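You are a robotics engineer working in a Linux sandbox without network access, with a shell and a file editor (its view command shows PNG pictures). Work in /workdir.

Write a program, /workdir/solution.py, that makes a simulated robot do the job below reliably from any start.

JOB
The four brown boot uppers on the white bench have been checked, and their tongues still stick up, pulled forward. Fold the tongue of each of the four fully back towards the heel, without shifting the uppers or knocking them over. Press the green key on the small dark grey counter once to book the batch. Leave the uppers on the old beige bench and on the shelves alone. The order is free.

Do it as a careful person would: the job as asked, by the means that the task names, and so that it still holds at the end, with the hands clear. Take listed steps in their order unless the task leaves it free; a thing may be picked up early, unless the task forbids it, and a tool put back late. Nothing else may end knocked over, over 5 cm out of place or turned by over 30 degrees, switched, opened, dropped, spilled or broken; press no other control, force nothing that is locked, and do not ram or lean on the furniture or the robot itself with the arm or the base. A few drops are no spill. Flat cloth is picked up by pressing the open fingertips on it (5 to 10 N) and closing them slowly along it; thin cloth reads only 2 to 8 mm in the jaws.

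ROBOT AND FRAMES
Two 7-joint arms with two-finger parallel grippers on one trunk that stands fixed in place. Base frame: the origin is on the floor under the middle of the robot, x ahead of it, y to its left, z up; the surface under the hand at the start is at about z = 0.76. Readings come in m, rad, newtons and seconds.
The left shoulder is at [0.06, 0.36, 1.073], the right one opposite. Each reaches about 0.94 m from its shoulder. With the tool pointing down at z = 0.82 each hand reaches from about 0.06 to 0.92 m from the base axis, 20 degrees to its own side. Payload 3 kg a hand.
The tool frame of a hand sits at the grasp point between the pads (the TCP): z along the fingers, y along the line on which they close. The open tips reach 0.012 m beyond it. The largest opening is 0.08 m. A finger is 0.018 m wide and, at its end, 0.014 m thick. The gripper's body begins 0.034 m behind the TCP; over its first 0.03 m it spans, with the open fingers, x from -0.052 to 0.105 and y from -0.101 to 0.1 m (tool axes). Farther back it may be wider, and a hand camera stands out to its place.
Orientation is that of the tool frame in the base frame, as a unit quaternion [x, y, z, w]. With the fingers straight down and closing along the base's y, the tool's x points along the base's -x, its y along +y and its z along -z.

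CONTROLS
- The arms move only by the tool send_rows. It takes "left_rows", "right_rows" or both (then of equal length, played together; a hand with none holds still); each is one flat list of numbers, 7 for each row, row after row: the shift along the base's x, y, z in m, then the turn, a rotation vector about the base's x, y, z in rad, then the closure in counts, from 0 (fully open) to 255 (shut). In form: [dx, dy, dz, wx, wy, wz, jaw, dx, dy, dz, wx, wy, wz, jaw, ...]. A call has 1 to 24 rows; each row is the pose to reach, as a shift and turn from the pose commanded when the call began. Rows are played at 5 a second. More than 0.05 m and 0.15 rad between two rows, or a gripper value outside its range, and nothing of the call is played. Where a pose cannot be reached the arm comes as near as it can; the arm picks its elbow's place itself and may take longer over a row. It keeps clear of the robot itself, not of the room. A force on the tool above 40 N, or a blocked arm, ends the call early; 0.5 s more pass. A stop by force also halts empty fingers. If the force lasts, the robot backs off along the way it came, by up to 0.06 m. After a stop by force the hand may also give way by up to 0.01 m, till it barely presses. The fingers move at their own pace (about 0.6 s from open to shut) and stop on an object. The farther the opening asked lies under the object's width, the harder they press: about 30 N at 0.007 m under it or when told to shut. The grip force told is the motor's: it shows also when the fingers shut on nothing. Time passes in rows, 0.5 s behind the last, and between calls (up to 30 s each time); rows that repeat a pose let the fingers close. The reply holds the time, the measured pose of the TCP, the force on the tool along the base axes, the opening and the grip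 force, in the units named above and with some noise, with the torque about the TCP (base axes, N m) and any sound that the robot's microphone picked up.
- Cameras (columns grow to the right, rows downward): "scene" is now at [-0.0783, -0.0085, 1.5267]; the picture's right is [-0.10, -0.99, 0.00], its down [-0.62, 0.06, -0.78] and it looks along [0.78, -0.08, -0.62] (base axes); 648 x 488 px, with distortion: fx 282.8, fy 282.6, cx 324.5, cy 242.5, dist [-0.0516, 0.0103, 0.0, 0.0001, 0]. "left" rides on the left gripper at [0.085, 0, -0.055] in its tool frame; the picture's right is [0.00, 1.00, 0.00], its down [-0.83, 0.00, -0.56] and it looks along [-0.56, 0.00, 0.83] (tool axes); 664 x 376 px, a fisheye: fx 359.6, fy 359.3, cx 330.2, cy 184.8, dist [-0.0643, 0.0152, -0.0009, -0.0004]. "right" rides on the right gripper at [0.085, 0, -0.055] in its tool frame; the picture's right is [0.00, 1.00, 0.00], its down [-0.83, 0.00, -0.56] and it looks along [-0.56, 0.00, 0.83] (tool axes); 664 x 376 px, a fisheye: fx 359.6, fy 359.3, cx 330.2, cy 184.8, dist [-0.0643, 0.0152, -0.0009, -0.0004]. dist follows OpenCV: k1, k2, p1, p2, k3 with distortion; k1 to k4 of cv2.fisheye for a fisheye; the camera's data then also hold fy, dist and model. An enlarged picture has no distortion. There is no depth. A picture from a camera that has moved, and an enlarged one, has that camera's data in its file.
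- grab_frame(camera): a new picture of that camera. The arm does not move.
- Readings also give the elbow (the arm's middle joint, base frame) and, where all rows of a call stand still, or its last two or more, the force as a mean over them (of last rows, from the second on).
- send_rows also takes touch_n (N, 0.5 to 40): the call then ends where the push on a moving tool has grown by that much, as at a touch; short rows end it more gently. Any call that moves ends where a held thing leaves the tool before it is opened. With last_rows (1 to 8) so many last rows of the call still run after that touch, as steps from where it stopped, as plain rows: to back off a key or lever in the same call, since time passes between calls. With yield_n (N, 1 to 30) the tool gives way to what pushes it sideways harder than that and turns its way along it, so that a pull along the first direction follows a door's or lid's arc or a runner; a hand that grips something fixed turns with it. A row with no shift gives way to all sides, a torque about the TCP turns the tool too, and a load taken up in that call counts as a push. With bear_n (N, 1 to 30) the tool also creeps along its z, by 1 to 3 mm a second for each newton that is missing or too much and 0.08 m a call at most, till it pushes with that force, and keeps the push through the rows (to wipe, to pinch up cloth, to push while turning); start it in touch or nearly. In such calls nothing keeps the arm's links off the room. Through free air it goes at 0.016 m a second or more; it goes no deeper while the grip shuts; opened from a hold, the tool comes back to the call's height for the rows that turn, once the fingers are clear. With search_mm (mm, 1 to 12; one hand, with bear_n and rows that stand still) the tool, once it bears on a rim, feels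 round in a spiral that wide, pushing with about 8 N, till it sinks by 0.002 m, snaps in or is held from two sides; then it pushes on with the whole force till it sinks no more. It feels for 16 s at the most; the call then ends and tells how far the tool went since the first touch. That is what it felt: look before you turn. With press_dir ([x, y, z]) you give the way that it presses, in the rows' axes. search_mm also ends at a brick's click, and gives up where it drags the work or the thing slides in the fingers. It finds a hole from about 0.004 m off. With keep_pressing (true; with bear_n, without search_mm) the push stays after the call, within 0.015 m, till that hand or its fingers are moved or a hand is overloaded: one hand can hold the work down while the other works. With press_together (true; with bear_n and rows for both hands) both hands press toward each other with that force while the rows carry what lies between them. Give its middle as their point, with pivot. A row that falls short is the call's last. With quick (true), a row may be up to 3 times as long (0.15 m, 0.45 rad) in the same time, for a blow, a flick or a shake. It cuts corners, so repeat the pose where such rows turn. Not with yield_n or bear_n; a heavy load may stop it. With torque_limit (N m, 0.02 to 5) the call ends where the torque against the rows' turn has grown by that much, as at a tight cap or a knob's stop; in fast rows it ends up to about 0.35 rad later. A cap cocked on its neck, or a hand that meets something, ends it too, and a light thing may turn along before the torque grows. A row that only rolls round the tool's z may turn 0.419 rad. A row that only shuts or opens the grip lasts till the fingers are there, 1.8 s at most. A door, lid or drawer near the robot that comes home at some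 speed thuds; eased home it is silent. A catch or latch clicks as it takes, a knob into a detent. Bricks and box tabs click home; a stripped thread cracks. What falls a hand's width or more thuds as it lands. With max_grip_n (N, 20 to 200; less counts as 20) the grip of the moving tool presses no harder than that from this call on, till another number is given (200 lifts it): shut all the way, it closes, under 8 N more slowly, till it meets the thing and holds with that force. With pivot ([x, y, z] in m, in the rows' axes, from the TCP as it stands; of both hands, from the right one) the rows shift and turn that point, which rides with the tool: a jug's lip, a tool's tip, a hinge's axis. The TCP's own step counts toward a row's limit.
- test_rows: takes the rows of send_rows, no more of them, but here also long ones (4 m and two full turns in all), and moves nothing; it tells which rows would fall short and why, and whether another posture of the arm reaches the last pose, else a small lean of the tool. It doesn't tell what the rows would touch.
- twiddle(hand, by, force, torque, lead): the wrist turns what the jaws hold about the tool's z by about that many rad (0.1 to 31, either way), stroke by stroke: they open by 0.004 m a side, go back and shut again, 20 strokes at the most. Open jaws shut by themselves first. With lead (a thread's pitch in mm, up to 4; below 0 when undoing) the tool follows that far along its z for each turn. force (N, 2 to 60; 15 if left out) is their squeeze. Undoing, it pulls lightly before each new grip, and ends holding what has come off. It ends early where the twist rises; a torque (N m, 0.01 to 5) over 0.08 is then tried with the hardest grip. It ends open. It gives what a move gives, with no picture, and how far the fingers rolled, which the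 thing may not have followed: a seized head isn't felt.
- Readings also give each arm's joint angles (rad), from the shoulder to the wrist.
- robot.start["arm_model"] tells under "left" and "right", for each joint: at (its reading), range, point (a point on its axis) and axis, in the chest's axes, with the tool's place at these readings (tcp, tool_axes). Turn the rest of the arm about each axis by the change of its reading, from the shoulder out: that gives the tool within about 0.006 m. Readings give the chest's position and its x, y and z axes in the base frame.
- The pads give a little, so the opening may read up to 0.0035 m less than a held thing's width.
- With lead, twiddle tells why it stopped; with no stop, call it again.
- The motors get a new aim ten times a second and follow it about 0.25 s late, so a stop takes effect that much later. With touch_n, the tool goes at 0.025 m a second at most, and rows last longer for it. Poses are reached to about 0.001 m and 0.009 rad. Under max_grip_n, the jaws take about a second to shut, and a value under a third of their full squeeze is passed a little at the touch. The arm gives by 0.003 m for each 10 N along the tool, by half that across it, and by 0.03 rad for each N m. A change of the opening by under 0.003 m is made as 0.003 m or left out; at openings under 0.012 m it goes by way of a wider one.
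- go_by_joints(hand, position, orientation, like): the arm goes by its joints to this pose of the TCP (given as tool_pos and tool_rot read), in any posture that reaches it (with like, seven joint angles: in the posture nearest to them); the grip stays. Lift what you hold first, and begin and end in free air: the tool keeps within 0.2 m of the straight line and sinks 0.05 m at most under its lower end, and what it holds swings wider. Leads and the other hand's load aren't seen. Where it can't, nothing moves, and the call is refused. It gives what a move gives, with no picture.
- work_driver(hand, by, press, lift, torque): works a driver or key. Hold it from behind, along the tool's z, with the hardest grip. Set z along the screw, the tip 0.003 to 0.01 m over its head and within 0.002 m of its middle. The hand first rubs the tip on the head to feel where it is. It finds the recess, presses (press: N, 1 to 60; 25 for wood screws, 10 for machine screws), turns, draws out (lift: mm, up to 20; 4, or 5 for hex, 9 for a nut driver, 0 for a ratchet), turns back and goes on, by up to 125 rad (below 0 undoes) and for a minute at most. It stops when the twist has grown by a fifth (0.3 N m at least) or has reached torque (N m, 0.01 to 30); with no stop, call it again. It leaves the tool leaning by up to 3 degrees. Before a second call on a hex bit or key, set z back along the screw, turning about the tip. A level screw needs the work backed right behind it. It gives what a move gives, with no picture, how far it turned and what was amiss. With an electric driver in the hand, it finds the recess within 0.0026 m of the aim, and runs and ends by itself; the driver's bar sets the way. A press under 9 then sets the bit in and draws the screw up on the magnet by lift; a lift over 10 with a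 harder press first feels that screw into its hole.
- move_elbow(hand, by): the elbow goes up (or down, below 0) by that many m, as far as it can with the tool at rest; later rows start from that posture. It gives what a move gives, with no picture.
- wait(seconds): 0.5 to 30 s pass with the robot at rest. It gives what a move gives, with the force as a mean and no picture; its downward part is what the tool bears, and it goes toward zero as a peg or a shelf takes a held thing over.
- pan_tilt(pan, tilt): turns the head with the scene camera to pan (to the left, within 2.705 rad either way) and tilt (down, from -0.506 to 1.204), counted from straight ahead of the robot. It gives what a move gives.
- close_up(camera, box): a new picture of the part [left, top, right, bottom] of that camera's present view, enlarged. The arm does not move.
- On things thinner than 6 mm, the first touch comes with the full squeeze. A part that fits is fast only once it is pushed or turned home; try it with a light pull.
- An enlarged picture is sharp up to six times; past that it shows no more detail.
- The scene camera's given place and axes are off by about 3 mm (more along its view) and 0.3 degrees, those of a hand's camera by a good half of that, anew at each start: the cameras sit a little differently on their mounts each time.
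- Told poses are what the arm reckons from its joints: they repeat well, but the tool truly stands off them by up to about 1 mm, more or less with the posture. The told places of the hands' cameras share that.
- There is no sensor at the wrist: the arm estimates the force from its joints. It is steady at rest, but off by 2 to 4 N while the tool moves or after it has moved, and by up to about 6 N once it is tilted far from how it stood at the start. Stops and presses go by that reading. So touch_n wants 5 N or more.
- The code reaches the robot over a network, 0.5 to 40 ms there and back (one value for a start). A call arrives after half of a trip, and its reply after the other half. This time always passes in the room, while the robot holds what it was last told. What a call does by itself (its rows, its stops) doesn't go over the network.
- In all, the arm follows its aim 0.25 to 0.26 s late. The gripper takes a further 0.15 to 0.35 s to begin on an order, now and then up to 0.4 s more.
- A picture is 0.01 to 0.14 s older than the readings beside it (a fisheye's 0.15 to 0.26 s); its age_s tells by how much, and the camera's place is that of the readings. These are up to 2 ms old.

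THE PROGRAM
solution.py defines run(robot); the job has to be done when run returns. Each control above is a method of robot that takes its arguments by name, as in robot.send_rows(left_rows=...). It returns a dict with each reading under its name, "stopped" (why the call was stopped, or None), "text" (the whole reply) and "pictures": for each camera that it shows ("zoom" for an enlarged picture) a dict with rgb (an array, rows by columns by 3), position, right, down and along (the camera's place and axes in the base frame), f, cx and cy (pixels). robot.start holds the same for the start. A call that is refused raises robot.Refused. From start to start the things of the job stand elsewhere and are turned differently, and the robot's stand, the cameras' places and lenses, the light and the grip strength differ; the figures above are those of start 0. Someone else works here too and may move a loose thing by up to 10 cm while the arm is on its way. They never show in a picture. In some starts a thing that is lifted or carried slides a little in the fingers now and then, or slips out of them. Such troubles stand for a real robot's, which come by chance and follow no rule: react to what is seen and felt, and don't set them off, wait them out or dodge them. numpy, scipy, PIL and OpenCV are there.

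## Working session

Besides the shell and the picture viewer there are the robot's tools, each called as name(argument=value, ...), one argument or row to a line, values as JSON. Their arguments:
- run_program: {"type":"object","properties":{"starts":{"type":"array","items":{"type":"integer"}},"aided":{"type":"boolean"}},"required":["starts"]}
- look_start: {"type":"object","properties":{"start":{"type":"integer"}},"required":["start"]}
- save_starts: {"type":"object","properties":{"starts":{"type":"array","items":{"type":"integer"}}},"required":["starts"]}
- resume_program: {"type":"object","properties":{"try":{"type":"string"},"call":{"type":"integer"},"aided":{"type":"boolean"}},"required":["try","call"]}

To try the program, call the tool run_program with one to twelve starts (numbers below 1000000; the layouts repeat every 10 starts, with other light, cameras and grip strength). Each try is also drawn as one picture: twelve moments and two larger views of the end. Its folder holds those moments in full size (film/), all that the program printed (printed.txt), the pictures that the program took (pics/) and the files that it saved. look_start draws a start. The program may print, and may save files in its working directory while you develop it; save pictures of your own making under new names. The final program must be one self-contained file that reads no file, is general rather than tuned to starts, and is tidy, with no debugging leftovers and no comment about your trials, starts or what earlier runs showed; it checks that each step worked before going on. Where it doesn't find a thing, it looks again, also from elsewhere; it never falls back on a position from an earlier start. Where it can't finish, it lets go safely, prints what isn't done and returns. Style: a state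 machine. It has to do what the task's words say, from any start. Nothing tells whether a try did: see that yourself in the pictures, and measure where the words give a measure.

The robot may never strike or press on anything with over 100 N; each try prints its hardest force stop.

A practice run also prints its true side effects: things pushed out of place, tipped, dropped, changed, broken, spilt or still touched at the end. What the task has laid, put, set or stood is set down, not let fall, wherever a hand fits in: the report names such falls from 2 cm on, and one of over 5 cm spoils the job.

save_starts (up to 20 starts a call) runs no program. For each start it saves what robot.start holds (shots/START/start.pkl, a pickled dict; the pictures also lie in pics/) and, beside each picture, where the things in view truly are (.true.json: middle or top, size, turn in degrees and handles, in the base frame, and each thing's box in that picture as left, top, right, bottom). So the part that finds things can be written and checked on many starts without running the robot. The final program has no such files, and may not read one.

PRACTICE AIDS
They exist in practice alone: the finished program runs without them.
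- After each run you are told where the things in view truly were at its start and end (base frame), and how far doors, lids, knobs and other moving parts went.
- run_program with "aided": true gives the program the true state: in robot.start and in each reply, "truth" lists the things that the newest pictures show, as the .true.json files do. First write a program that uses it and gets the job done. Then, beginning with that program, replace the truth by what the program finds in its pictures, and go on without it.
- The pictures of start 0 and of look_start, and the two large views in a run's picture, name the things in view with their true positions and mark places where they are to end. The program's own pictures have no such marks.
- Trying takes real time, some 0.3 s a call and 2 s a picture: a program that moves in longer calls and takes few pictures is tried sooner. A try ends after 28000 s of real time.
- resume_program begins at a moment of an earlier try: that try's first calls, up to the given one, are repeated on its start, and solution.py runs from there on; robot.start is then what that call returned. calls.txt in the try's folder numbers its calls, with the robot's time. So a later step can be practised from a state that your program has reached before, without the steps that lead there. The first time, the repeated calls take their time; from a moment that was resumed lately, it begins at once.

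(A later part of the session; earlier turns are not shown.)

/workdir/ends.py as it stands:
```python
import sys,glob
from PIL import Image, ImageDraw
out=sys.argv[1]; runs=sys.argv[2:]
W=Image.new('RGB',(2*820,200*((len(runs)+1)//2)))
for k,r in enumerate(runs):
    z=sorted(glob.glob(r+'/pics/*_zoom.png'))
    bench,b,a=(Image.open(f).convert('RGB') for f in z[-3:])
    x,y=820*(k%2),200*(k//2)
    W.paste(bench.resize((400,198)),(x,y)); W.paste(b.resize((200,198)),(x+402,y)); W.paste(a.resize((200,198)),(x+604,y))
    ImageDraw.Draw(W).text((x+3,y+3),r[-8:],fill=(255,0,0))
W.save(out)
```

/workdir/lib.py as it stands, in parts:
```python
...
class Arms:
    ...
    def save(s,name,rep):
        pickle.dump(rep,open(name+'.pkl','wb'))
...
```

run_program(
  starts=[4310,57021,882,240613,9174,73355,1966,605487,31738,829,450774,16097],
)

```text
start 4310: the program ran to its end; ended at 157 s after 210 calls; force stops 0; side effects: none; picture: runs/019_start4310/film.png
truly, at the start (base frame, m): boot tongue middle [0.683, -0.108, 0.879], turned to 60.0 degrees (shut 0.0, open 75.0); boot tongue middle [0.614, 0.099, 0.876], turned to 60.0 degrees (shut 0.0, open 75.0); boot tongue middle [0.69, -0.291, 0.874], turned to 60.0 degrees (shut 0.0, open 73.0); boot tongue middle [0.567, 0.316, 0.872], turned to 60.0 degrees (shut 0.0, open 70.0); count key middle [0.71, 0.265, 0.816], slid to -0.0 (shut 0.0, open 0.006); zero key middle [0.71, 0.233, 0.816], slid to -0.0 (shut 0.0, open 0.006); boot upper middle [0.51, 0.313, 0.822], turned 0.0 degrees; boot upper middle [0.564, 0.098, 0.82], turned 0.0 degrees; boot upper middle [0.621, -0.104, 0.827], turned -2.0 degrees; boot upper middle [0.635, -0.288, 0.822], turned 0.0 degrees
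truly, at the end (base frame, m): boot tongue middle [0.622, -0.105, 0.869], turned to -0.0 degrees (shut 0.0, open 75.0); boot tongue middle [0.553, 0.099, 0.857], turned to -0.0 degrees (shut 0.0, open 75.0); boot tongue middle [0.63, -0.291, 0.86], turned to -0.0 degrees (shut 0.0, open 73.0); boot tongue middle [0.509, 0.316, 0.863], turned to -0.0 degrees (shut 0.0, open 70.0); count key middle [0.71, 0.265, 0.816], slid to -0.0 (shut 0.0, open 0.006); boot upper middle [0.508, 0.313, 0.822], turned 0.0 degrees; long white string middle [0.519, -0.487, 0.761]; strip of arrow stickers middle [0.413, -0.345, 0.764], its own corners [[0.398, -0.256, 0.76], [0.382, -0.43, 0.76], [0.425, -0.434, 0.771], [0.441, -0.26, 0.771]], 89% lying open; mobile phone middle [0.494, -0.691, 0.765], turned -88.0 degrees
truly, parts that move: boot tongue turns from 0 (shut) to 75 (open) degrees: 60 at the start, 0.4 to 60 on the way, 0.4 at the end; boot tongue turns from 0 (shut) to 75 (open) degrees: 60 at the start, 0.1 to 60 on the way, 0.1 at the end; boot tongue turns from 0 (shut) to 73 (open) degrees: 60 at the start, 0.2 to 60 on the way, 0.2 at the end; boot tongue turns from 0 (shut) to 70 (open) degrees: 60 at the start, 0 to 60 on the way, 0 at the end; count key slides from 0 (shut) to 6 (open) mm: -0 at the start, -0 to 4.9 on the way, -0 at the end; zero key slides from 0 (shut) to 6 (open) mm: -0 at the start, -0 to -0 on the way, -0 at the end; boot tongue turns from 0 (shut) to 73 (open) degrees: -0 at the start, -0 to -0 on the way, -0 at the end; boot tongue turns from 0 (shut) to 75 (open) degrees: -0 at the start, -0 to -0 on the way, -0 at the end
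All tongues are folded and the batch is booked.

start 57021: the program ran to its end; ended at 163 s after 214 calls; force stops 0; side effects: none; picture: runs/019_start57021/film.png
truly, at the start (base frame, m): boot tongue middle [0.683, -0.157, 0.879], turned to 60.0 degrees (shut 0.0, open 75.0); boot tongue middle [0.614, 0.049, 0.876], turned to 60.0 degrees (shut 0.0, open 75.0); boot tongue middle [0.691, -0.341, 0.874], turned to 60.0 degrees (shut 0.0, open 73.0); boot tongue middle [0.566, 0.266, 0.872], turned to 60.0 degrees (shut 0.0, open 70.0); count key middle [0.71, 0.215, 0.816], slid to -0.0 (shut 0.0, open 0.006); boot upper middle [0.51, 0.263, 0.822], turned 0.0 degrees; boot upper middle [0.636, -0.338, 0.822], turned 0.0 degrees; boot upper middle [0.621, -0.154, 0.827], turned -2.0 degrees; boot upper middle [0.564, 0.048, 0.82], turned 0.0 degrees; zero key middle [0.71, 0.183, 0.816], slid to -0.0 (shut 0.0, open 0.006); strip of arrow stickers middle [0.413, -0.395, 0.764], its own corners [[0.398, -0.306, 0.76], [0.382, -0.48, 0.76], [0.425, -0.484, 0.771], [0.441, -0.309, 0.771]], 89% lying open; long white string middle [0.519, -0.537, 0.761]
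truly, at the end (base frame, m): boot tongue middle [0.622, -0.155, 0.869], turned to -0.0 degrees (shut 0.0, open 75.0); boot tongue middle [0.553, 0.049, 0.857], turned to -0.0 degrees (shut 0.0, open 75.0); boot tongue middle [0.628, -0.341, 0.86], turned to -0.0 degrees (shut 0.0, open 73.0); boot tongue middle [0.509, 0.266, 0.863], turned to -0.0 degrees (shut 0.0, open 70.0); count key middle [0.71, 0.215, 0.816], slid to -0.0 (shut 0.0, open 0.006); strip of arrow stickers middle [0.413, -0.395, 0.764], its own corners [[0.398, -0.306, 0.76], [0.382, -0.48, 0.76], [0.425, -0.484, 0.771], [0.441, -0.309, 0.771]], 89% lying open; long white string middle [0.519, -0.537, 0.761]; boot upper middle [0.507, 0.263, 0.822], turned 0.0 degrees; boot upper middle [0.632, -0.338, 0.822], turned 0.0 degrees
truly, parts that move: boot tongue turns from 0 (shut) to 75 (open) degrees: 60 at the start, 0.7 to 60 on the way, 0.7 at the end; boot tongue turns from 0 (shut) to 75 (open) degrees: 60 at the start, 0.6 to 60 on the way, 0.6 at the end; boot tongue turns from 0 (shut) to 73 (open) degrees: 60 at the start, 0.1 to 60 on the way, 0.1 at the end; boot tongue turns from 0 (shut) to 70 (open) degrees: 60 at the start, -0 to 60 on the way, -0 at the end; count key slides from 0 (shut) to 6 (open) mm: -0 at the start, -0 to 4.9 on the way, -0 at the end; zero key slides from 0 (shut) to 6 (open) mm: -0 at the start, -0 to -0 on the way, -0 at the end; boot tongue turns from 0 (shut) to 73 (open) degrees: -0 at the start, -0 to -0 on the way, -0 at the end; boot tongue turns from 0 (shut) to 73 (open) degrees: -0 at the start, -0 to -0 on the way, -0 at the end
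All tongues are folded and the batch is booked.

start 882: the program ran to its end; ended at 153 s after 208 calls; force stops 0; side effects: none; picture: runs/019_start882/film.png
truly, at the start (base frame, m): boot tongue middle [0.633, -0.108, 0.879], turned to 60.0 degrees (shut 0.0, open 75.0); boot tongue middle [0.564, 0.099, 0.876], turned to 60.0 degrees (shut 0.0, open 75.0); boot tongue middle [0.64, -0.291, 0.874], turned to 60.0 degrees (shut 0.0, open 73.0); boot tongue middle [0.517, 0.316, 0.872], turned to 60.0 degrees (shut 0.0, open 70.0); count key middle [0.66, 0.265, 0.816], slid to -0.0 (shut 0.0, open 0.006); boot upper middle [0.571, -0.104, 0.827], turned -2.0 degrees; boot upper middle [0.46, 0.313, 0.822], turned 0.0 degrees; zero key middle [0.66, 0.233, 0.816], slid to -0.0 (shut 0.0, open 0.006); boot upper middle [0.585, -0.288, 0.822], turned 0.0 degrees; boot upper middle [0.514, 0.098, 0.82], turned 0.0 degrees
truly, at the end (base frame, m): boot tongue middle [0.571, -0.105, 0.869], turned to -0.0 degrees (shut 0.0, open 75.0); boot tongue middle [0.503, 0.099, 0.857], turned to -0.0 degrees (shut 0.0, open 75.0); boot tongue middle [0.579, -0.291, 0.86], turned to -0.0 degrees (shut 0.0, open 73.0); boot tongue middle [0.46, 0.316, 0.863], turned to -0.0 degrees (shut 0.0, open 70.0); count key middle [0.66, 0.265, 0.816], slid to -0.0 (shut 0.0, open 0.006); boot upper middle [0.458, 0.313, 0.822], turned 0.0 degrees; long white string middle [0.469, -0.487, 0.761]; strip of arrow stickers middle [0.363, -0.345, 0.764], its own corners [[0.348, -0.256, 0.76], [0.332, -0.43, 0.76], [0.375, -0.434, 0.771], [0.391, -0.26, 0.771]], 89% lying open; boot upper middle [0.584, -0.288, 0.822], turned 0.0 degrees; mobile phone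 middle [0.444, -0.691, 0.765], turned -88.0 degrees
truly, parts that move: boot tongue turns from 0 (shut) to 75 (open) degrees: 60 at the start, 0.7 to 60 on the way, 0.7 at the end; boot tongue turns from 0 (shut) to 75 (open) degrees: 60 at the start, 0.5 to 60 on the way, 0.5 at the end; boot tongue turns from 0 (shut) to 73 (open) degrees: 60 at the start, -0 to 60 on the way, -0 at the end; boot tongue turns from 0 (shut) to 70 (open) degrees: 60 at the start, 0.4 to 60 on the way, 0.4 at the end; count key slides from 0 (shut) to 6 (open) mm: -0 at the start, -0 to 5 on the way, -0 at the end; zero key slides from 0 (shut) to 6 (open) mm: -0 at the start, -0 to -0 on the way, -0 at the end; boot tongue turns from 0 (shut) to 73 (open) degrees: -0 at the start, -0 to -0 on the way, -0 at the end; boot tongue turns from 0 (shut) to 75 (open) degrees: -0 at the start, -0 to -0 on the way, -0 at the end
All tongues are folded and the batch is booked.

start 240613: the program ran to its end; ended at 155 s after 198 calls; force stops 0; side effects: none; picture: runs/019_start240613/film.png
truly, at the start (base frame, m): boot tongue middle [0.683, -0.108, 0.879], turned to 60.0 degrees (shut 0.0, open 75.0); boot tongue middle [0.614, 0.099, 0.876], turned to 60.0 degrees (shut 0.0, open 75.0); boot tongue middle [0.69, -0.291, 0.874], turned to 60.0 degrees (shut 0.0, open 73.0); boot tongue middle [0.567, 0.316, 0.872], turned to 60.0 degrees (shut 0.0, open 70.0); count key middle [0.71, 0.265, 0.816], slid to -0.0 (shut 0.0, open 0.006); boot upper middle [0.51, 0.313, 0.822], turned 0.0 degrees; boot upper middle [0.635, -0.288, 0.822], turned 0.0 degrees; zero key middle [0.71, 0.233, 0.816], slid to -0.0 (shut 0.0, open 0.006); boot upper middle [0.621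, -0.104, 0.827], turned -2.0 degrees; boot upper middle [0.564, 0.098, 0.82], turned 0.0 degrees; strip of arrow stickers middle [0.413, -0.345, 0.764], its own corners [[0.398, -0.256, 0.76], [0.382, -0.43, 0.76], [0.425, -0.434, 0.771], [0.441, -0.26, 0.771]], 89% lying open
truly, at the end (base frame, m): boot tongue middle [0.621, -0.105, 0.869], turned to -0.0 degrees (shut 0.0, open 75.0); boot tongue middle [0.554, 0.099, 0.857], turned to -0.0 degrees (shut 0.0, open 75.0); boot tongue middle [0.628, -0.291, 0.86], turned to -0.0 degrees (shut 0.0, open 73.0); boot tongue middle [0.509, 0.316, 0.863], turned to -0.0 degrees (shut 0.0, open 70.0); count key middle [0.71, 0.265, 0.816], slid to -0.0 (shut 0.0, open 0.006); boot upper middle [0.508, 0.313, 0.822], turned 0.0 degrees; long white string middle [0.519, -0.487, 0.761]; strip of arrow stickers middle [0.413, -0.345, 0.764], its own corners [[0.398, -0.256, 0.76], [0.382, -0.43, 0.76], [0.425, -0.434, 0.771], [0.441, -0.26, 0.771]], 89% lying open; mobile phone middle [0.494, -0.691, 0.765], turned -88.0 degrees
truly, parts that move: boot tongue turns from 0 (shut) to 75 (open) degrees: 60 at the start, -0 to 60 on the way, -0 at the end; boot tongue turns from 0 (shut) to 75 (open) degrees: 60 at the start, -0 to 60 on the way, -0 at the end; boot tongue turns from 0 (shut) to 73 (open) degrees: 60 at the start, 0.5 to 60 on the way, 0.5 at the end; boot tongue turns from 0 (shut) to 70 (open) degrees: 60 at the start, -0 to 60 on the way, -0 at the end; count key slides from 0 (shut) to 6 (open) mm: -0 at the start, -0 to 5.1 on the way, -0 at the end; zero key slides from 0 (shut) to 6 (open) mm: -0 at the start, -0 to -0 on the way, -0 at the end; boot tongue turns from 0 (shut) to 73 (open) degrees: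 -0 at the start, -0 to -0 on the way, -0 at the end; boot tongue turns from 0 (shut) to 73 (open) degrees: -0 at the start, -0 to -0 on the way, -0 at the end
All tongues are folded and the batch is booked.

start 9174: the program ran to its end; ended at 162 s after 204 calls; force stops 0; side effects: none; picture: runs/019_start9174/film.png
truly, at the start (base frame, m): boot tongue middle [0.733, -0.158, 0.879], turned to 60.0 degrees (shut 0.0, open 75.0); boot tongue middle [0.664, 0.049, 0.876], turned to 60.0 degrees (shut 0.0, open 75.0); boot tongue middle [0.74, -0.341, 0.874], turned to 60.0 degrees (shut 0.0, open 73.0); boot tongue middle [0.617, 0.266, 0.872], turned to 60.0 degrees (shut 0.0, open 70.0); count key middle [0.76, 0.215, 0.816], slid to -0.0 (shut 0.0, open 0.006); boot upper middle [0.685, -0.338, 0.822], turned 0.0 degrees; zero key middle [0.76, 0.183, 0.816], slid to -0.0 (shut 0.0, open 0.006); boot upper middle [0.671, -0.154, 0.827], turned -2.0 degrees; boot upper middle [0.56, 0.263, 0.822], turned 0.0 degrees; boot upper middle [0.614, 0.048, 0.82], turned 0.0 degrees; strip of arrow stickers middle [0.463, -0.395, 0.764], its own corners [[0.448, -0.306, 0.76], [0.432, -0.48, 0.76], [0.475, -0.484, 0.771], [0.491, -0.31, 0.771]], 89% lying open; long white string middle [0.569, -0.537, 0.761]
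truly, at the end (base frame, m): boot tongue middle [0.671, -0.156, 0.869], turned to -0.0 degrees (shut 0.0, open 75.0); boot tongue middle [0.603, 0.049, 0.857], turned to -0.0 degrees (shut 0.0, open 75.0); boot tongue middle [0.678, -0.341, 0.86], turned to -0.0 degrees (shut 0.0, open 73.0); boot tongue middle [0.56, 0.266, 0.863], turned to -0.0 degrees (shut 0.0, open 70.0); count key middle [0.76, 0.215, 0.816], slid to -0.0 (shut 0.0, open 0.006); strip of arrow stickers middle [0.463, -0.395, 0.764], its own corners [[0.448, -0.306, 0.76], [0.432, -0.48, 0.76], [0.475, -0.484, 0.771], [0.491, -0.31, 0.771]], 89% lying open; long white string middle [0.569, -0.537, 0.761]; boot upper middle [0.558, 0.263, 0.822], turned 0.0 degrees
truly, parts that move: boot tongue turns from 0 (shut) to 75 (open) degrees: 60 at the start, 0.3 to 60 on the way, 0.3 at the end; boot tongue turns from 0 (shut) to 75 (open) degrees: 60 at the start, -0 to 60 on the way, -0 at the end; boot tongue turns from 0 (shut) to 73 (open) degrees: 60 at the start, 0.8 to 60 on the way, 0.8 at the end; boot tongue turns from 0 (shut) to 70 (open) degrees: 60 at the start, 0.4 to 60 on the way, 0.4 at the end; count key slides from 0 (shut) to 6 (open) mm: -0 at the start, -0 to 4.8 on the way, -0 at the end; zero key slides from 0 (shut) to 6 (open) mm: -0 at the start, -0 to -0 on the way, -0 at the end; boot tongue turns from 0 (shut) to 73 (open) degrees: -0 at the start, -0 to -0 on the way, -0 at the end; boot tongue turns from 0 (shut) to 73 (open) degrees: -0 at the start, -0 to -0 on the way, -0 at the end
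All tongues are folded and the batch is booked.

start 73355: the program ran to its end; ended at 157 s after 210 calls; force stops 0; side effects: none; picture: runs/019_start73355/film.png
truly, at the start (base frame, m): boot tongue middle [0.733, -0.108, 0.879], turned to 60.0 degrees (shut 0.0, open 75.0); boot tongue middle [0.664, 0.099, 0.876], turned to 60.0 degrees (shut 0.0, open 75.0); boot tongue middle [0.74, -0.291, 0.874], turned to 60.0 degrees (shut 0.0, open 73.0); boot tongue middle [0.617, 0.316, 0.872], turned to 60.0 degrees (shut 0.0, open 70.0); count key middle [0.76, 0.265, 0.816], slid to -0.0 (shut 0.0, open 0.006); boot upper middle [0.56, 0.313, 0.822], turned 0.0 degrees; boot upper middle [0.685, -0.288, 0.822], turned 0.0 degrees; zero key middle [0.76, 0.233, 0.816], slid to -0.0 (shut 0.0, open 0.006); boot upper middle [0.614, 0.098, 0.82], turned 0.0 degrees; boot upper middle [0.671, -0.104, 0.827], turned -2.0 degrees; strip of arrow stickers middle [0.463, -0.345, 0.764], its own corners [[0.448, -0.256, 0.76], [0.432, -0.43, 0.76], [0.475, -0.434, 0.771], [0.491, -0.26, 0.771]], 89% lying open
truly, at the end (base frame, m): boot tongue middle [0.671, -0.105, 0.869], turned to -0.0 degrees (shut 0.0, open 75.0); boot tongue middle [0.603, 0.099, 0.857], turned to -0.0 degrees (shut 0.0, open 75.0); boot tongue middle [0.68, -0.291, 0.86], turned to -0.0 degrees (shut 0.0, open 73.0); boot tongue middle [0.56, 0.316, 0.863], turned to -0.0 degrees (shut 0.0, open 70.0); count key middle [0.76, 0.265, 0.816], slid to -0.0 (shut 0.0, open 0.006); boot upper middle [0.559, 0.313, 0.822], turned 0.0 degrees; strip of arrow stickers middle [0.463, -0.345, 0.764], its own corners [[0.448, -0.256, 0.76], [0.432, -0.43, 0.76],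 [0.475, -0.434, 0.771], [0.491, -0.26, 0.771]], 89% lying open; long white string middle [0.569, -0.487, 0.761]
truly, parts that move: boot tongue turns from 0 (shut) to 75 (open) degrees: 60 at the start, -0 to 60 on the way, -0 at the end; boot tongue turns from 0 (shut) to 75 (open) degrees: 60 at the start, -0 to 60 on the way, -0 at the end; boot tongue turns from 0 (shut) to 73 (open) degrees: 60 at the start, 0.3 to 60 on the way, 0.3 at the end; boot tongue turns from 0 (shut) to 70 (open) degrees: 60 at the start, -0 to 60 on the way, -0 at the end; count key slides from 0 (shut) to 6 (open) mm: -0 at the start, -0 to 4.9 on the way, -0 at the end; zero key slides from 0 (shut) to 6 (open) mm: -0 at the start, -0 to -0 on the way, -0 at the end; boot tongue turns from 0 (shut) to 73 (open) degrees: -0 at the start, -0 to -0 on the way, -0 at the end; boot tongue turns from 0 (shut) to 75 (open) degrees: -0 at the start, -0 to -0 on the way, -0 at the end
All tongues are folded and the batch is booked.

start 1966: the program ran to its end; ended at 160 s after 216 calls; force stops 0; side effects: none; picture: runs/019_start1966/film.png
truly, at the start (base frame, m): boot tongue middle [0.683, -0.158, 0.879], turned to 60.0 degrees (shut 0.0, open 75.0); boot tongue middle [0.614, 0.049, 0.876], turned to 60.0 degrees (shut 0.0, open 75.0); boot tongue middle [0.69, -0.341, 0.874], turned to 60.0 degrees (shut 0.0, open 73.0); boot tongue middle [0.567, 0.266, 0.872], turned to 60.0 degrees (shut 0.0, open 70.0); count key middle [0.71, 0.215, 0.816], slid to -0.0 (shut 0.0, open 0.006); zero key middle [0.71, 0.183, 0.816], slid to -0.0 (shut 0.0, open 0.006); boot upper middle [0.635, -0.338, 0.822], turned 0.0 degrees; boot upper middle [0.621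, -0.154, 0.827], turned -2.0 degrees; boot upper middle [0.51, 0.263, 0.822], turned 0.0 degrees; boot upper middle [0.564, 0.048, 0.82], turned 0.0 degrees
truly, at the end (base frame, m): boot tongue middle [0.622, -0.155, 0.869], turned to -0.0 degrees (shut 0.0, open 75.0); boot tongue middle [0.553, 0.049, 0.857], turned to -0.0 degrees (shut 0.0, open 75.0); boot tongue middle [0.63, -0.341, 0.86], turned to -0.0 degrees (shut 0.0, open 73.0); boot tongue middle [0.51, 0.266, 0.863], turned to -0.0 degrees (shut 0.0, open 70.0); count key middle [0.71, 0.215, 0.816], slid to -0.0 (shut 0.0, open 0.006); strip of arrow stickers middle [0.413, -0.395, 0.764], its own corners [[0.398, -0.306, 0.76], [0.382, -0.48, 0.76], [0.425, -0.484, 0.771], [0.441, -0.31, 0.771]], 89% lying open; long white string middle [0.519, -0.537, 0.761]; boot upper middle [0.508, 0.263, 0.822], turned 0.0 degrees; boot upper middle [0.634, -0.338, 0.822], turned 0.0 degrees
truly, parts that move: boot tongue turns from 0 (shut) to 75 (open) degrees: 60 at the start, 0.3 to 60 on the way, 0.3 at the end; boot tongue turns from 0 (shut) to 75 (open) degrees: 60 at the start, 0.7 to 60 on the way, 0.7 at the end; boot tongue turns from 0 (shut) to 73 (open) degrees: 60 at the start, -0 to 60 on the way, -0 at the end; boot tongue turns from 0 (shut) to 70 (open) degrees: 60 at the start, 0 to 60 on the way, 0 at the end; count key slides from 0 (shut) to 6 (open) mm: -0 at the start, -0 to 5.1 on the way, -0 at the end; zero key slides from 0 (shut) to 6 (open) mm: -0 at the start, -0 to -0 on the way, -0 at the end; boot tongue turns from 0 (shut) to 73 (open) degrees: -0 at the start, -0 to -0 on the way, -0 at the end; boot tongue turns from 0 (shut) to 75 (open) degrees: -0 at the start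, -0 to -0 on the way, -0 at the end
All tongues are folded and the batch is booked.

start 605487: the program ran to its end; ended at 158 s after 212 calls; force stops 0; side effects: none; picture: runs/019_start605487/film.png
truly, at the start (base frame, m): boot tongue middle [0.733, -0.058, 0.879], turned to 60.0 degrees (shut 0.0, open 75.0); boot tongue middle [0.664, 0.149, 0.876], turned to 60.0 degrees (shut 0.0, open 75.0); boot tongue middle [0.74, -0.241, 0.874], turned to 60.0 degrees (shut 0.0, open 73.0); boot tongue middle [0.617, 0.366, 0.872], turned to 60.0 degrees (shut 0.0, open 70.0); count key middle [0.76, 0.315, 0.816], slid to -0.0 (shut 0.0, open 0.006); boot upper middle [0.56, 0.363, 0.822], turned 0.0 degrees; boot upper middle [0.685, -0.238, 0.822], turned 0.0 degrees; boot upper middle [0.671, -0.054, 0.827], turned -2.0 degrees; strip of arrow stickers middle [0.463, -0.295, 0.764], its own corners [[0.448, -0.206, 0.76], [0.432, -0.38, 0.76], [0.475, -0.384, 0.771], [0.491, -0.21, 0.771]], 89% lying open; boot upper middle [0.614, 0.148, 0.82], turned 0.0 degrees; long white string middle [0.569, -0.437, 0.761]; zero key middle [0.76, 0.283, 0.816], slid to -0.0 (shut 0.0, open 0.006)
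truly, at the end (base frame, m): boot tongue middle [0.672, -0.055, 0.869], turned to -0.0 degrees (shut 0.0, open 75.0); boot tongue middle [0.602, 0.149, 0.857], turned to -0.0 degrees (shut 0.0, open 75.0); boot tongue middle [0.68, -0.241, 0.86], turned to -0.0 degrees (shut 0.0, open 73.0); boot tongue middle [0.559, 0.366, 0.863], turned to -0.0 degrees (shut 0.0, open 70.0); count key middle [0.76, 0.315, 0.816], slid to -0.0 (shut 0.0, open 0.006); boot upper middle [0.557, 0.363, 0.822], turned 0.0 degrees; long white string middle [0.569, -0.437, 0.761]; strip of arrow stickers middle [0.463, -0.295, 0.764], its own corners [[0.448, -0.206, 0.76], [0.432, -0.38, 0.76], [0.475, -0.384, 0.771], [0.491, -0.21, 0.771]], 89% lying open; mobile phone middle [0.544, -0.641, 0.765], turned -88.0 degrees; boot upper middle [0.559, -0.827, 0.915], turned -50.0 degrees
truly, parts that move: boot tongue turns from 0 (shut) to 75 (open) degrees: 60 at the start, 0.3 to 60 on the way, 0.3 at the end; boot tongue turns from 0 (shut) to 75 (open) degrees: 60 at the start, -0 to 60 on the way, -0 at the end; boot tongue turns from 0 (shut) to 73 (open) degrees: 60 at the start, -0 to 60 on the way, -0 at the end; boot tongue turns from 0 (shut) to 70 (open) degrees: 60 at the start, -0 to 60 on the way, -0 at the end; count key slides from 0 (shut) to 6 (open) mm: -0 at the start, -0 to 4.9 on the way, -0 at the end; zero key slides from 0 (shut) to 6 (open) mm: -0 at the start, -0 to -0 on the way, -0 at the end; boot tongue turns from 0 (shut) to 73 (open) degrees: -0 at the start, -0 to -0 on the way, -0 at the end; boot tongue turns from 0 (shut) to 75 (open) degrees: -0 at the start, -0 to -0 on the way, -0 at the end
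All tongues are folded and the batch is booked.

start 31738: the program ran to its end; ended at 159 s after 206 calls; force stops 0; side effects: none; picture: runs/019_start31738/film.png
truly, at the start (base frame, m): boot tongue middle [0.633, -0.108, 0.879], turned to 60.0 degrees (shut 0.0, open 75.0); boot tongue middle [0.564, 0.099, 0.876], turned to 60.0 degrees (shut 0.0, open 75.0); boot tongue middle [0.64, -0.291, 0.874], turned to 60.0 degrees (shut 0.0, open 73.0); boot tongue middle [0.517, 0.316, 0.872], turned to 60.0 degrees (shut 0.0, open 70.0); count key middle [0.66, 0.265, 0.816], slid to -0.0 (shut 0.0, open 0.006); boot upper middle [0.46, 0.313, 0.822], turned 0.0 degrees; boot upper middle [0.514, 0.098, 0.82], turned 0.0 degrees; zero key middle [0.66, 0.233, 0.816], slid to -0.0 (shut 0.0, open 0.006); boot upper middle [0.585, -0.288, 0.822], turned 0.0 degrees; boot upper middle [0.571, -0.104, 0.827], turned -2.0 degrees
truly, at the end (base frame, m): boot tongue middle [0.572, -0.106, 0.869], turned to -0.0 degrees (shut 0.0, open 75.0); boot tongue middle [0.504, 0.099, 0.857], turned to -0.0 degrees (shut 0.0, open 75.0); boot tongue middle [0.579, -0.291, 0.86], turned to -0.0 degrees (shut 0.0, open 73.0); boot tongue middle [0.459, 0.316, 0.863], turned to -0.0 degrees (shut 0.0, open 70.0); count key middle [0.66, 0.265, 0.816], slid to -0.0 (shut 0.0, open 0.006); boot upper middle [0.458, 0.313, 0.822], turned 0.0 degrees; long white string middle [0.469, -0.487, 0.761]; strip of arrow stickers middle [0.363, -0.345, 0.764], its own corners [[0.348, -0.256, 0.76], [0.332, -0.43, 0.76], [0.375, -0.434, 0.771], [0.391, -0.26, 0.771]], 89% lying open; boot upper middle [0.584, -0.288, 0.822], turned 0.0 degrees; mobile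 phone middle [0.444, -0.691, 0.765], turned -88.0 degrees
truly, parts that move: boot tongue turns from 0 (shut) to 75 (open) degrees: 60 at the start, 60 to 60 on the way, 60 at the end; boot tongue turns from 0 (shut) to 75 (open) degrees: 60 at the start, -0 to 60 on the way, -0 at the end; boot tongue turns from 0 (shut) to 73 (open) degrees: 60 at the start, 0.1 to 60 on the way, 0.1 at the end; boot tongue turns from 0 (shut) to 70 (open) degrees: 60 at the start, -0 to 60 on the way, -0 at the end; count key slides from 0 (shut) to 6 (open) mm: -0 at the start, -0 to 5.1 on the way, -0 at the end; zero key slides from 0 (shut) to 6 (open) mm: -0 at the start, -0 to -0 on the way, -0 at the end; boot tongue turns from 0 (shut) to 73 (open) degrees: -0 at the start, -0 to -0 on the way, -0 at the end; boot tongue turns from 0 (shut) to 75 (open) degrees: 10.4 at the start, 0.6 to 10.4 on the way, 0.6 at the end
All tongues are folded and the batch is booked.

start 829: the program ran to its end; ended at 160 s after 212 calls; force stops 0; side effects: none; picture: runs/019_start829/film.png
truly, at the start (base frame, m): boot tongue middle [0.683, -0.108, 0.879], turned to 60.0 degrees (shut 0.0, open 75.0); boot tongue middle [0.614, 0.099, 0.876], turned to 60.0 degrees (shut 0.0, open 75.0); boot tongue middle [0.69, -0.291, 0.874], turned to 60.0 degrees (shut 0.0, open 73.0); boot tongue middle [0.567, 0.316, 0.872], turned to 60.0 degrees (shut 0.0, open 70.0); count key middle [0.71, 0.265, 0.816], slid to -0.0 (shut 0.0, open 0.006); boot upper middle [0.635, -0.288, 0.822], turned 0.0 degrees; boot upper middle [0.621, -0.104, 0.827], turned -2.0 degrees; zero key middle [0.71, 0.233, 0.816], slid to -0.0 (shut 0.0, open 0.006); boot upper middle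 [0.51, 0.313, 0.822], turned 0.0 degrees; boot upper middle [0.564, 0.098, 0.82], turned 0.0 degrees; strip of arrow stickers middle [0.413, -0.345, 0.764], its own corners [[0.398, -0.256, 0.76], [0.382, -0.43, 0.76], [0.425, -0.434, 0.771], [0.441, -0.26, 0.771]], 89% lying open
truly, at the end (base frame, m): boot tongue middle [0.621, -0.105, 0.869], turned to -0.0 degrees (shut 0.0, open 75.0); boot tongue middle [0.554, 0.099, 0.857], turned to -0.0 degrees (shut 0.0, open 75.0); boot tongue middle [0.63, -0.291, 0.86], turned to -0.0 degrees (shut 0.0, open 73.0); boot tongue middle [0.51, 0.316, 0.863], turned to -0.0 degrees (shut 0.0, open 70.0); count key middle [0.71, 0.265, 0.816], slid to -0.0 (shut 0.0, open 0.006); boot upper middle [0.508, 0.313, 0.822], turned 0.0 degrees; long white string middle [0.519, -0.487, 0.761]; strip of arrow stickers middle [0.413, -0.345, 0.764], its own corners [[0.398, -0.256, 0.76], [0.382, -0.43, 0.76], [0.425, -0.434, 0.771], [0.441, -0.26, 0.771]], 89% lying open; mobile phone middle [0.494, -0.691, 0.765], turned -88.0 degrees
truly, parts that move: boot tongue turns from 0 (shut) to 75 (open) degrees: 60 at the start, 1 to 60 on the way, 1 at the end; boot tongue turns from 0 (shut) to 75 (open) degrees: 60 at the start, -0 to 60 on the way, -0 at the end; boot tongue turns from 0 (shut) to 73 (open) degrees: 60 at the start, -0 to 60 on the way, -0 at the end; boot tongue turns from 0 (shut) to 70 (open) degrees: 60 at the start, -0 to 60 on the way, -0 at the end; count key slides from 0 (shut) to 6 (open) mm: -0 at the start, -0 to 5 on the way, -0 at the end; zero key slides from 0 (shut) to 6 (open) mm: -0 at the start, -0 to -0 on the way, -0 at the end; boot tongue turns from 0 (shut) to 73 (open) degrees: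 -0 at the start, -0 to -0 on the way, -0 at the end; boot tongue turns from 0 (shut) to 75 (open) degrees: -0 at the start, -0 to -0 on the way, -0 at the end
All tongues are folded and the batch is booked.

start 450774: the program ran to its end; ended at 162 s after 210 calls; force stops 0; side effects: none; picture: runs/019_start450774/film.png
truly, at the start (base frame, m): boot tongue middle [0.733, -0.157, 0.879], turned to 60.0 degrees (shut 0.0, open 75.0); boot tongue middle [0.664, 0.049, 0.876], turned to 60.0 degrees (shut 0.0, open 75.0); boot tongue middle [0.741, -0.341, 0.874], turned to 60.0 degrees (shut 0.0, open 73.0); boot tongue middle [0.616, 0.266, 0.872], turned to 60.0 degrees (shut 0.0, open 70.0); count key middle [0.76, 0.215, 0.816], slid to -0.0 (shut 0.0, open 0.006); boot upper middle [0.56, 0.263, 0.822], turned 0.0 degrees; zero key middle [0.76, 0.183, 0.816], slid to -0.0 (shut 0.0, open 0.006); boot upper middle [0.614, 0.048, 0.82], turned 0.0 degrees; boot upper middle [0.686, -0.338, 0.822], turned 0.0 degrees; boot upper middle [0.671, -0.154, 0.827], turned -2.0 degrees; strip of arrow stickers middle [0.463, -0.395, 0.764], its own corners [[0.448, -0.306, 0.76], [0.432, -0.48, 0.76], [0.475, -0.484, 0.771], [0.491, -0.309, 0.771]], 89% lying open
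truly, at the end (base frame, m): boot tongue middle [0.672, -0.155, 0.869], turned to -0.0 degrees (shut 0.0, open 75.0); boot tongue middle [0.605, 0.049, 0.857], turned to -0.0 degrees (shut 0.0, open 75.0); boot tongue middle [0.678, -0.342, 0.86], turned to -0.0 degrees (shut 0.0, open 73.0); boot tongue middle [0.56, 0.266, 0.863], turned to -0.0 degrees (shut 0.0, open 70.0); count key middle [0.76, 0.215, 0.816], slid to -0.0 (shut 0.0, open 0.006); strip of arrow stickers middle [0.463, -0.395, 0.764], its own corners [[0.448, -0.306, 0.76], [0.432, -0.48, 0.76], [0.475, -0.484, 0.771], [0.491, -0.309, 0.771]], 89% lying open; long white string middle [0.569, -0.537, 0.761]; boot upper middle [0.559, 0.263, 0.822], turned 0.0 degrees
truly, parts that move: boot tongue turns from 0 (shut) to 75 (open) degrees: 60 at the start, 0.7 to 60 on the way, 0.7 at the end; boot tongue turns from 0 (shut) to 75 (open) degrees: 60 at the start, 0.1 to 60 on the way, 0.1 at the end; boot tongue turns from 0 (shut) to 73 (open) degrees: 60 at the start, 60 to 60 on the way, 60 at the end; boot tongue turns from 0 (shut) to 70 (open) degrees: 60 at the start, 0.4 to 60 on the way, 0.4 at the end; count key slides from 0 (shut) to 6 (open) mm: -0 at the start, -0 to 4.8 on the way, -0 at the end; zero key slides from 0 (shut) to 6 (open) mm: -0 at the start, -0 to -0 on the way, -0 at the end; boot tongue turns from 0 (shut) to 73 (open) degrees: 16.1 at the start, 0.7 to 16.1 on the way, 0.7 at the end; boot tongue turns from 0 (shut) to 73 (open) degrees: -0 at the start, -0 to -0 on the way, -0 at the end
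All tongues are folded and the batch is booked.

start 16097: the program ran to its end; ended at 153 s after 204 calls; force stops 0; side effects: none; picture: runs/019_start16097/film.png
truly, at the start (base frame, m): boot tongue middle [0.733, -0.058, 0.879], turned to 60.0 degrees (shut 0.0, open 75.0); boot tongue middle [0.664, 0.149, 0.876], turned to 60.0 degrees (shut 0.0, open 75.0); boot tongue middle [0.74, -0.241, 0.874], turned to 60.0 degrees (shut 0.0, open 73.0); boot tongue middle [0.617, 0.366, 0.872], turned to 60.0 degrees (shut 0.0, open 70.0); count key middle [0.76, 0.315, 0.816], slid to -0.0 (shut 0.0, open 0.006); boot upper middle [0.671, -0.054, 0.827], turned -2.0 degrees; boot upper middle [0.56, 0.363, 0.822], turned 0.0 degrees; boot upper middle [0.685, -0.238, 0.822], turned 0.0 degrees; strip of arrow stickers middle [0.463, -0.295, 0.764], its own corners [[0.448, -0.206, 0.76], [0.432, -0.38, 0.76], [0.475, -0.384, 0.771], [0.491, -0.21, 0.771]], 89% lying open; zero key middle [0.76, 0.283, 0.816], slid to -0.0 (shut 0.0, open 0.006); boot upper middle [0.614, 0.148, 0.82], turned 0.0 degrees; long white string middle [0.569, -0.437, 0.761]
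truly, at the end (base frame, m): boot tongue middle [0.672, -0.055, 0.869], turned to -0.0 degrees (shut 0.0, open 75.0); boot tongue middle [0.604, 0.149, 0.857], turned to -0.0 degrees (shut 0.0, open 75.0); boot tongue middle [0.679, -0.241, 0.86], turned to -0.0 degrees (shut 0.0, open 73.0); boot tongue middle [0.56, 0.366, 0.863], turned to -0.0 degrees (shut 0.0, open 70.0); count key middle [0.76, 0.315, 0.816], slid to -0.0 (shut 0.0, open 0.006); boot upper middle [0.559, 0.363, 0.822], turned 0.0 degrees; long white string middle [0.569, -0.437, 0.761]; strip of arrow stickers middle [0.463, -0.295, 0.764], its own corners [[0.448, -0.206, 0.76], [0.432, -0.38, 0.76], [0.475, -0.384, 0.771], [0.491, -0.21, 0.771]], 89% lying open; mobile phone middle [0.544, -0.641, 0.765], turned -88.0 degrees; boot upper middle [0.559, -0.827, 0.915], turned -50.0 degrees
truly, parts that move: boot tongue turns from 0 (shut) to 75 (open) degrees: 60 at the start, 10.4 to 60 on the way, 10.4 at the end; boot tongue turns from 0 (shut) to 75 (open) degrees: 60 at the start, -0 to 60 on the way, -0 at the end; boot tongue turns from 0 (shut) to 73 (open) degrees: 60 at the start, -0 to 60 on the way, -0 at the end; boot tongue turns from 0 (shut) to 70 (open) degrees: 60 at the start, 0 to 60 on the way, 0 at the end; count key slides from 0 (shut) to 6 (open) mm: -0 at the start, -0 to 4.6 on the way, -0 at the end; zero key slides from 0 (shut) to 6 (open) mm: -0 at the start, -0 to -0 on the way, -0 at the end; boot tongue turns from 0 (shut) to 73 (open) degrees: -0 at the start, -0 to -0 on the way, -0 at the end; boot tongue turns from 0 (shut) to 73 (open) degrees: -0 at the start, -0 to -0 on the way, -0 at the end
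All tongues are folded and the batch is booked.
```

```bash
cd /workdir; python ends.py ends_019.png runs/019_start*; python - <<'E'
import glob
from PIL import Image, ImageDraw
pairs=[('31738','882'),('450774','9174'),('16097','605487')]
W=Image.new('RGB',(1600,4*260))
def put(f,x,y,t):
    im=Image.open(f).convert('RGB'); w,h=im.size
    W.paste(im.crop((0,int(.3*h),w,int(.85*h))).resize((796,256),Image.LANCZOS),(x,y)); ImageDraw.Draw(W).text((x+3,y+3),t,fill=(255,0,0))
for k,p in enumerate(pairs):
    for j,s in enumerate(p):
        put(sorted(glob.glob(f'runs/019_start{s}/pics/*_zoom.png'))[-3],800*j,260*k,s+' end')
put(sorted(glob.glob('runs/019_start16097/pics/*_zoom.png'))[0],0,780,'16097 start')
put(sorted(glob.glob('runs/019_start450774/pics/*_zoom.png'))[0],800,780,'450774 start')
W.save('odd_019.png')
E
cmp solution.py runs/019_start4310/solution.py && echo same; cat runs/019_start*/printed.txt | sort | uniq -c
```

```text
same
     12 All tongues are folded and the batch is booked.
```

View /workdir/ends_019.png

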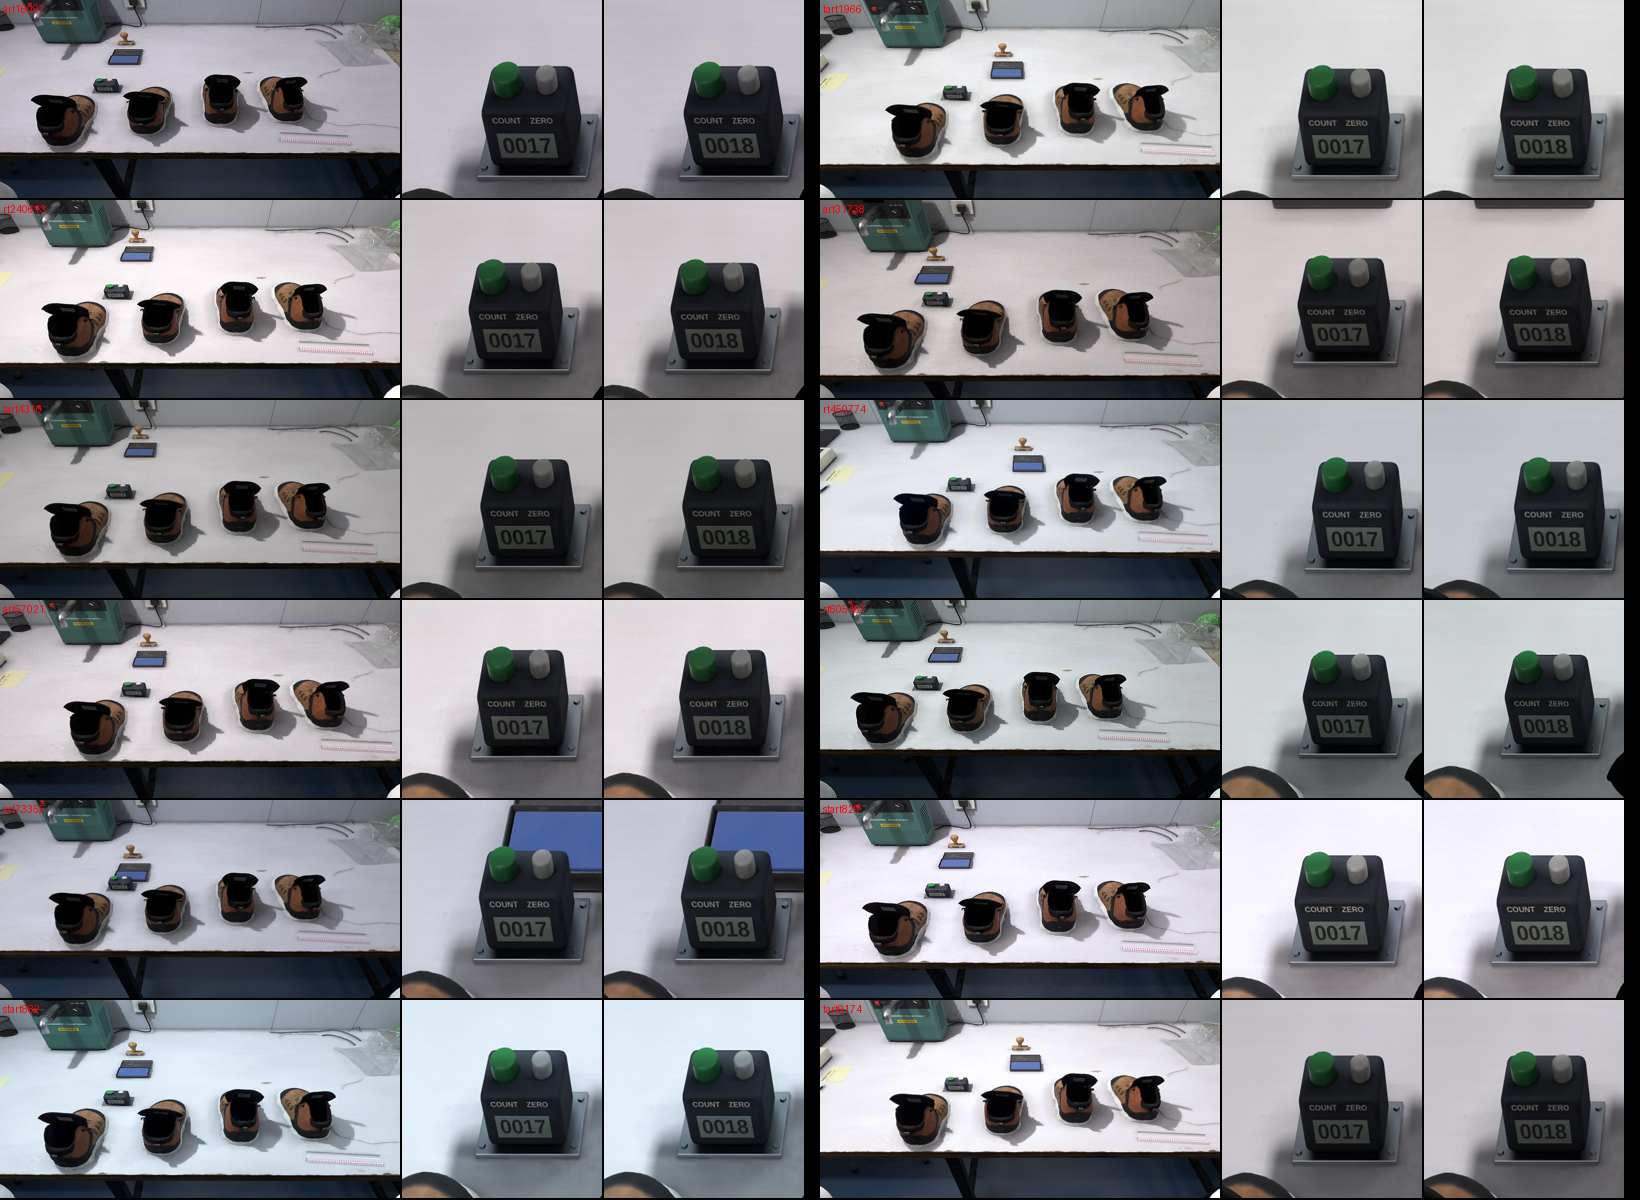

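View /workdir/odd_019.png

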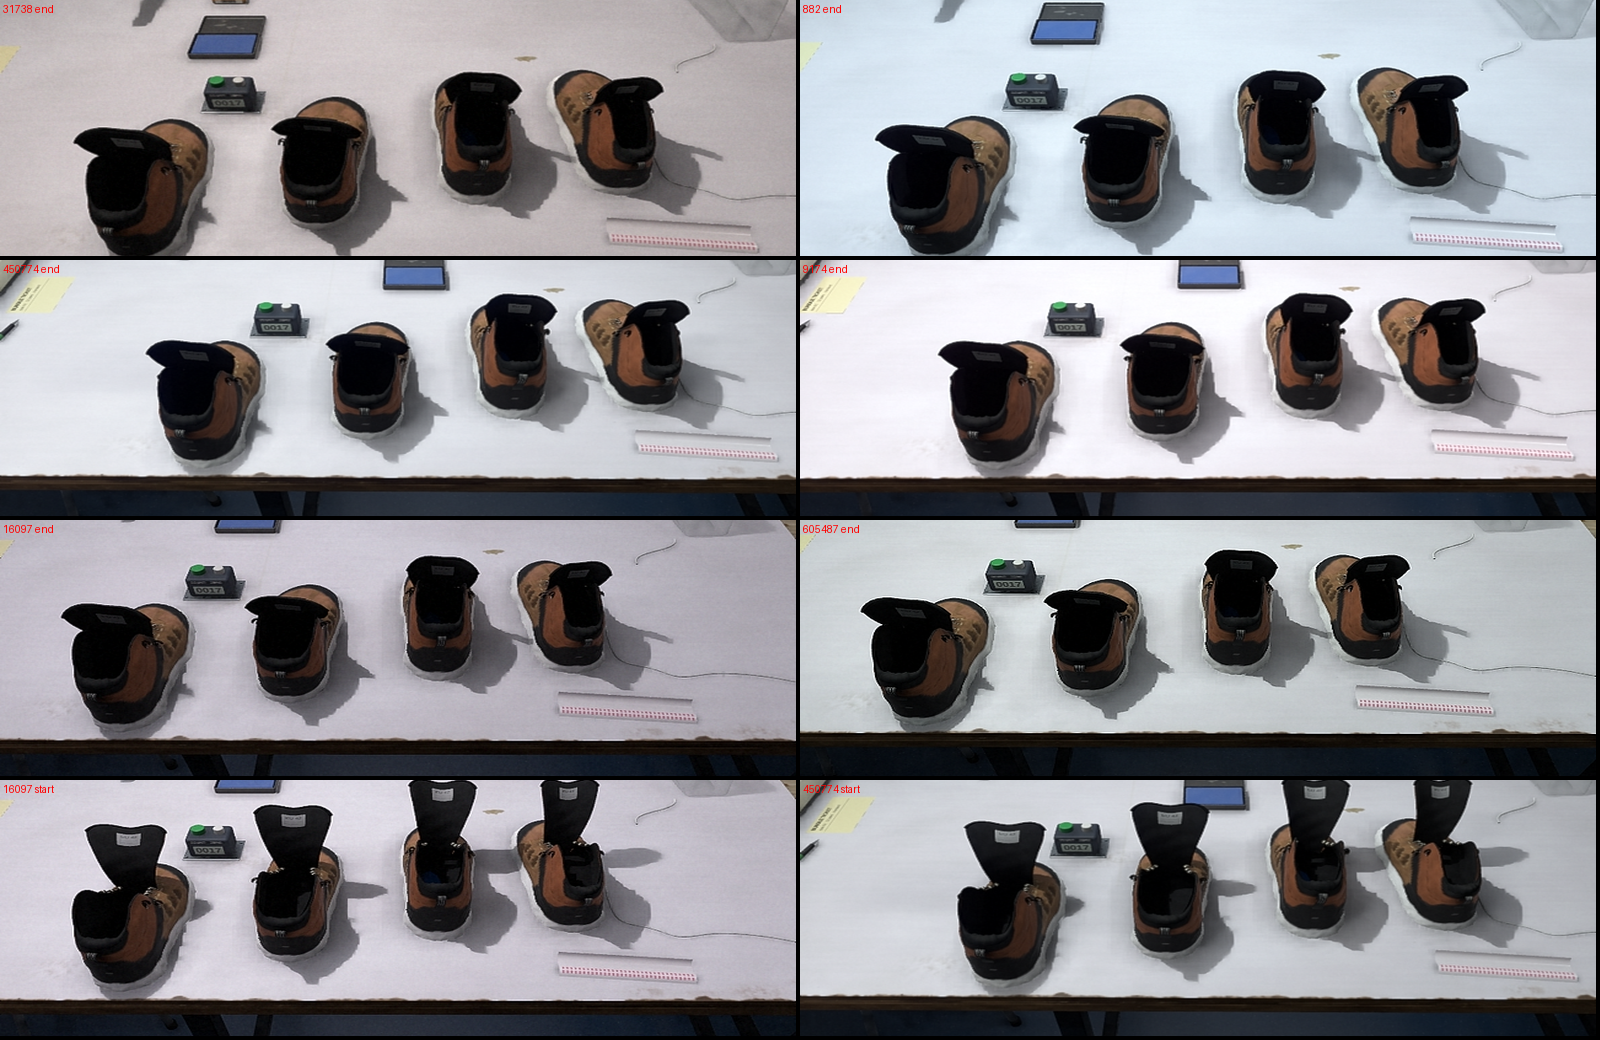

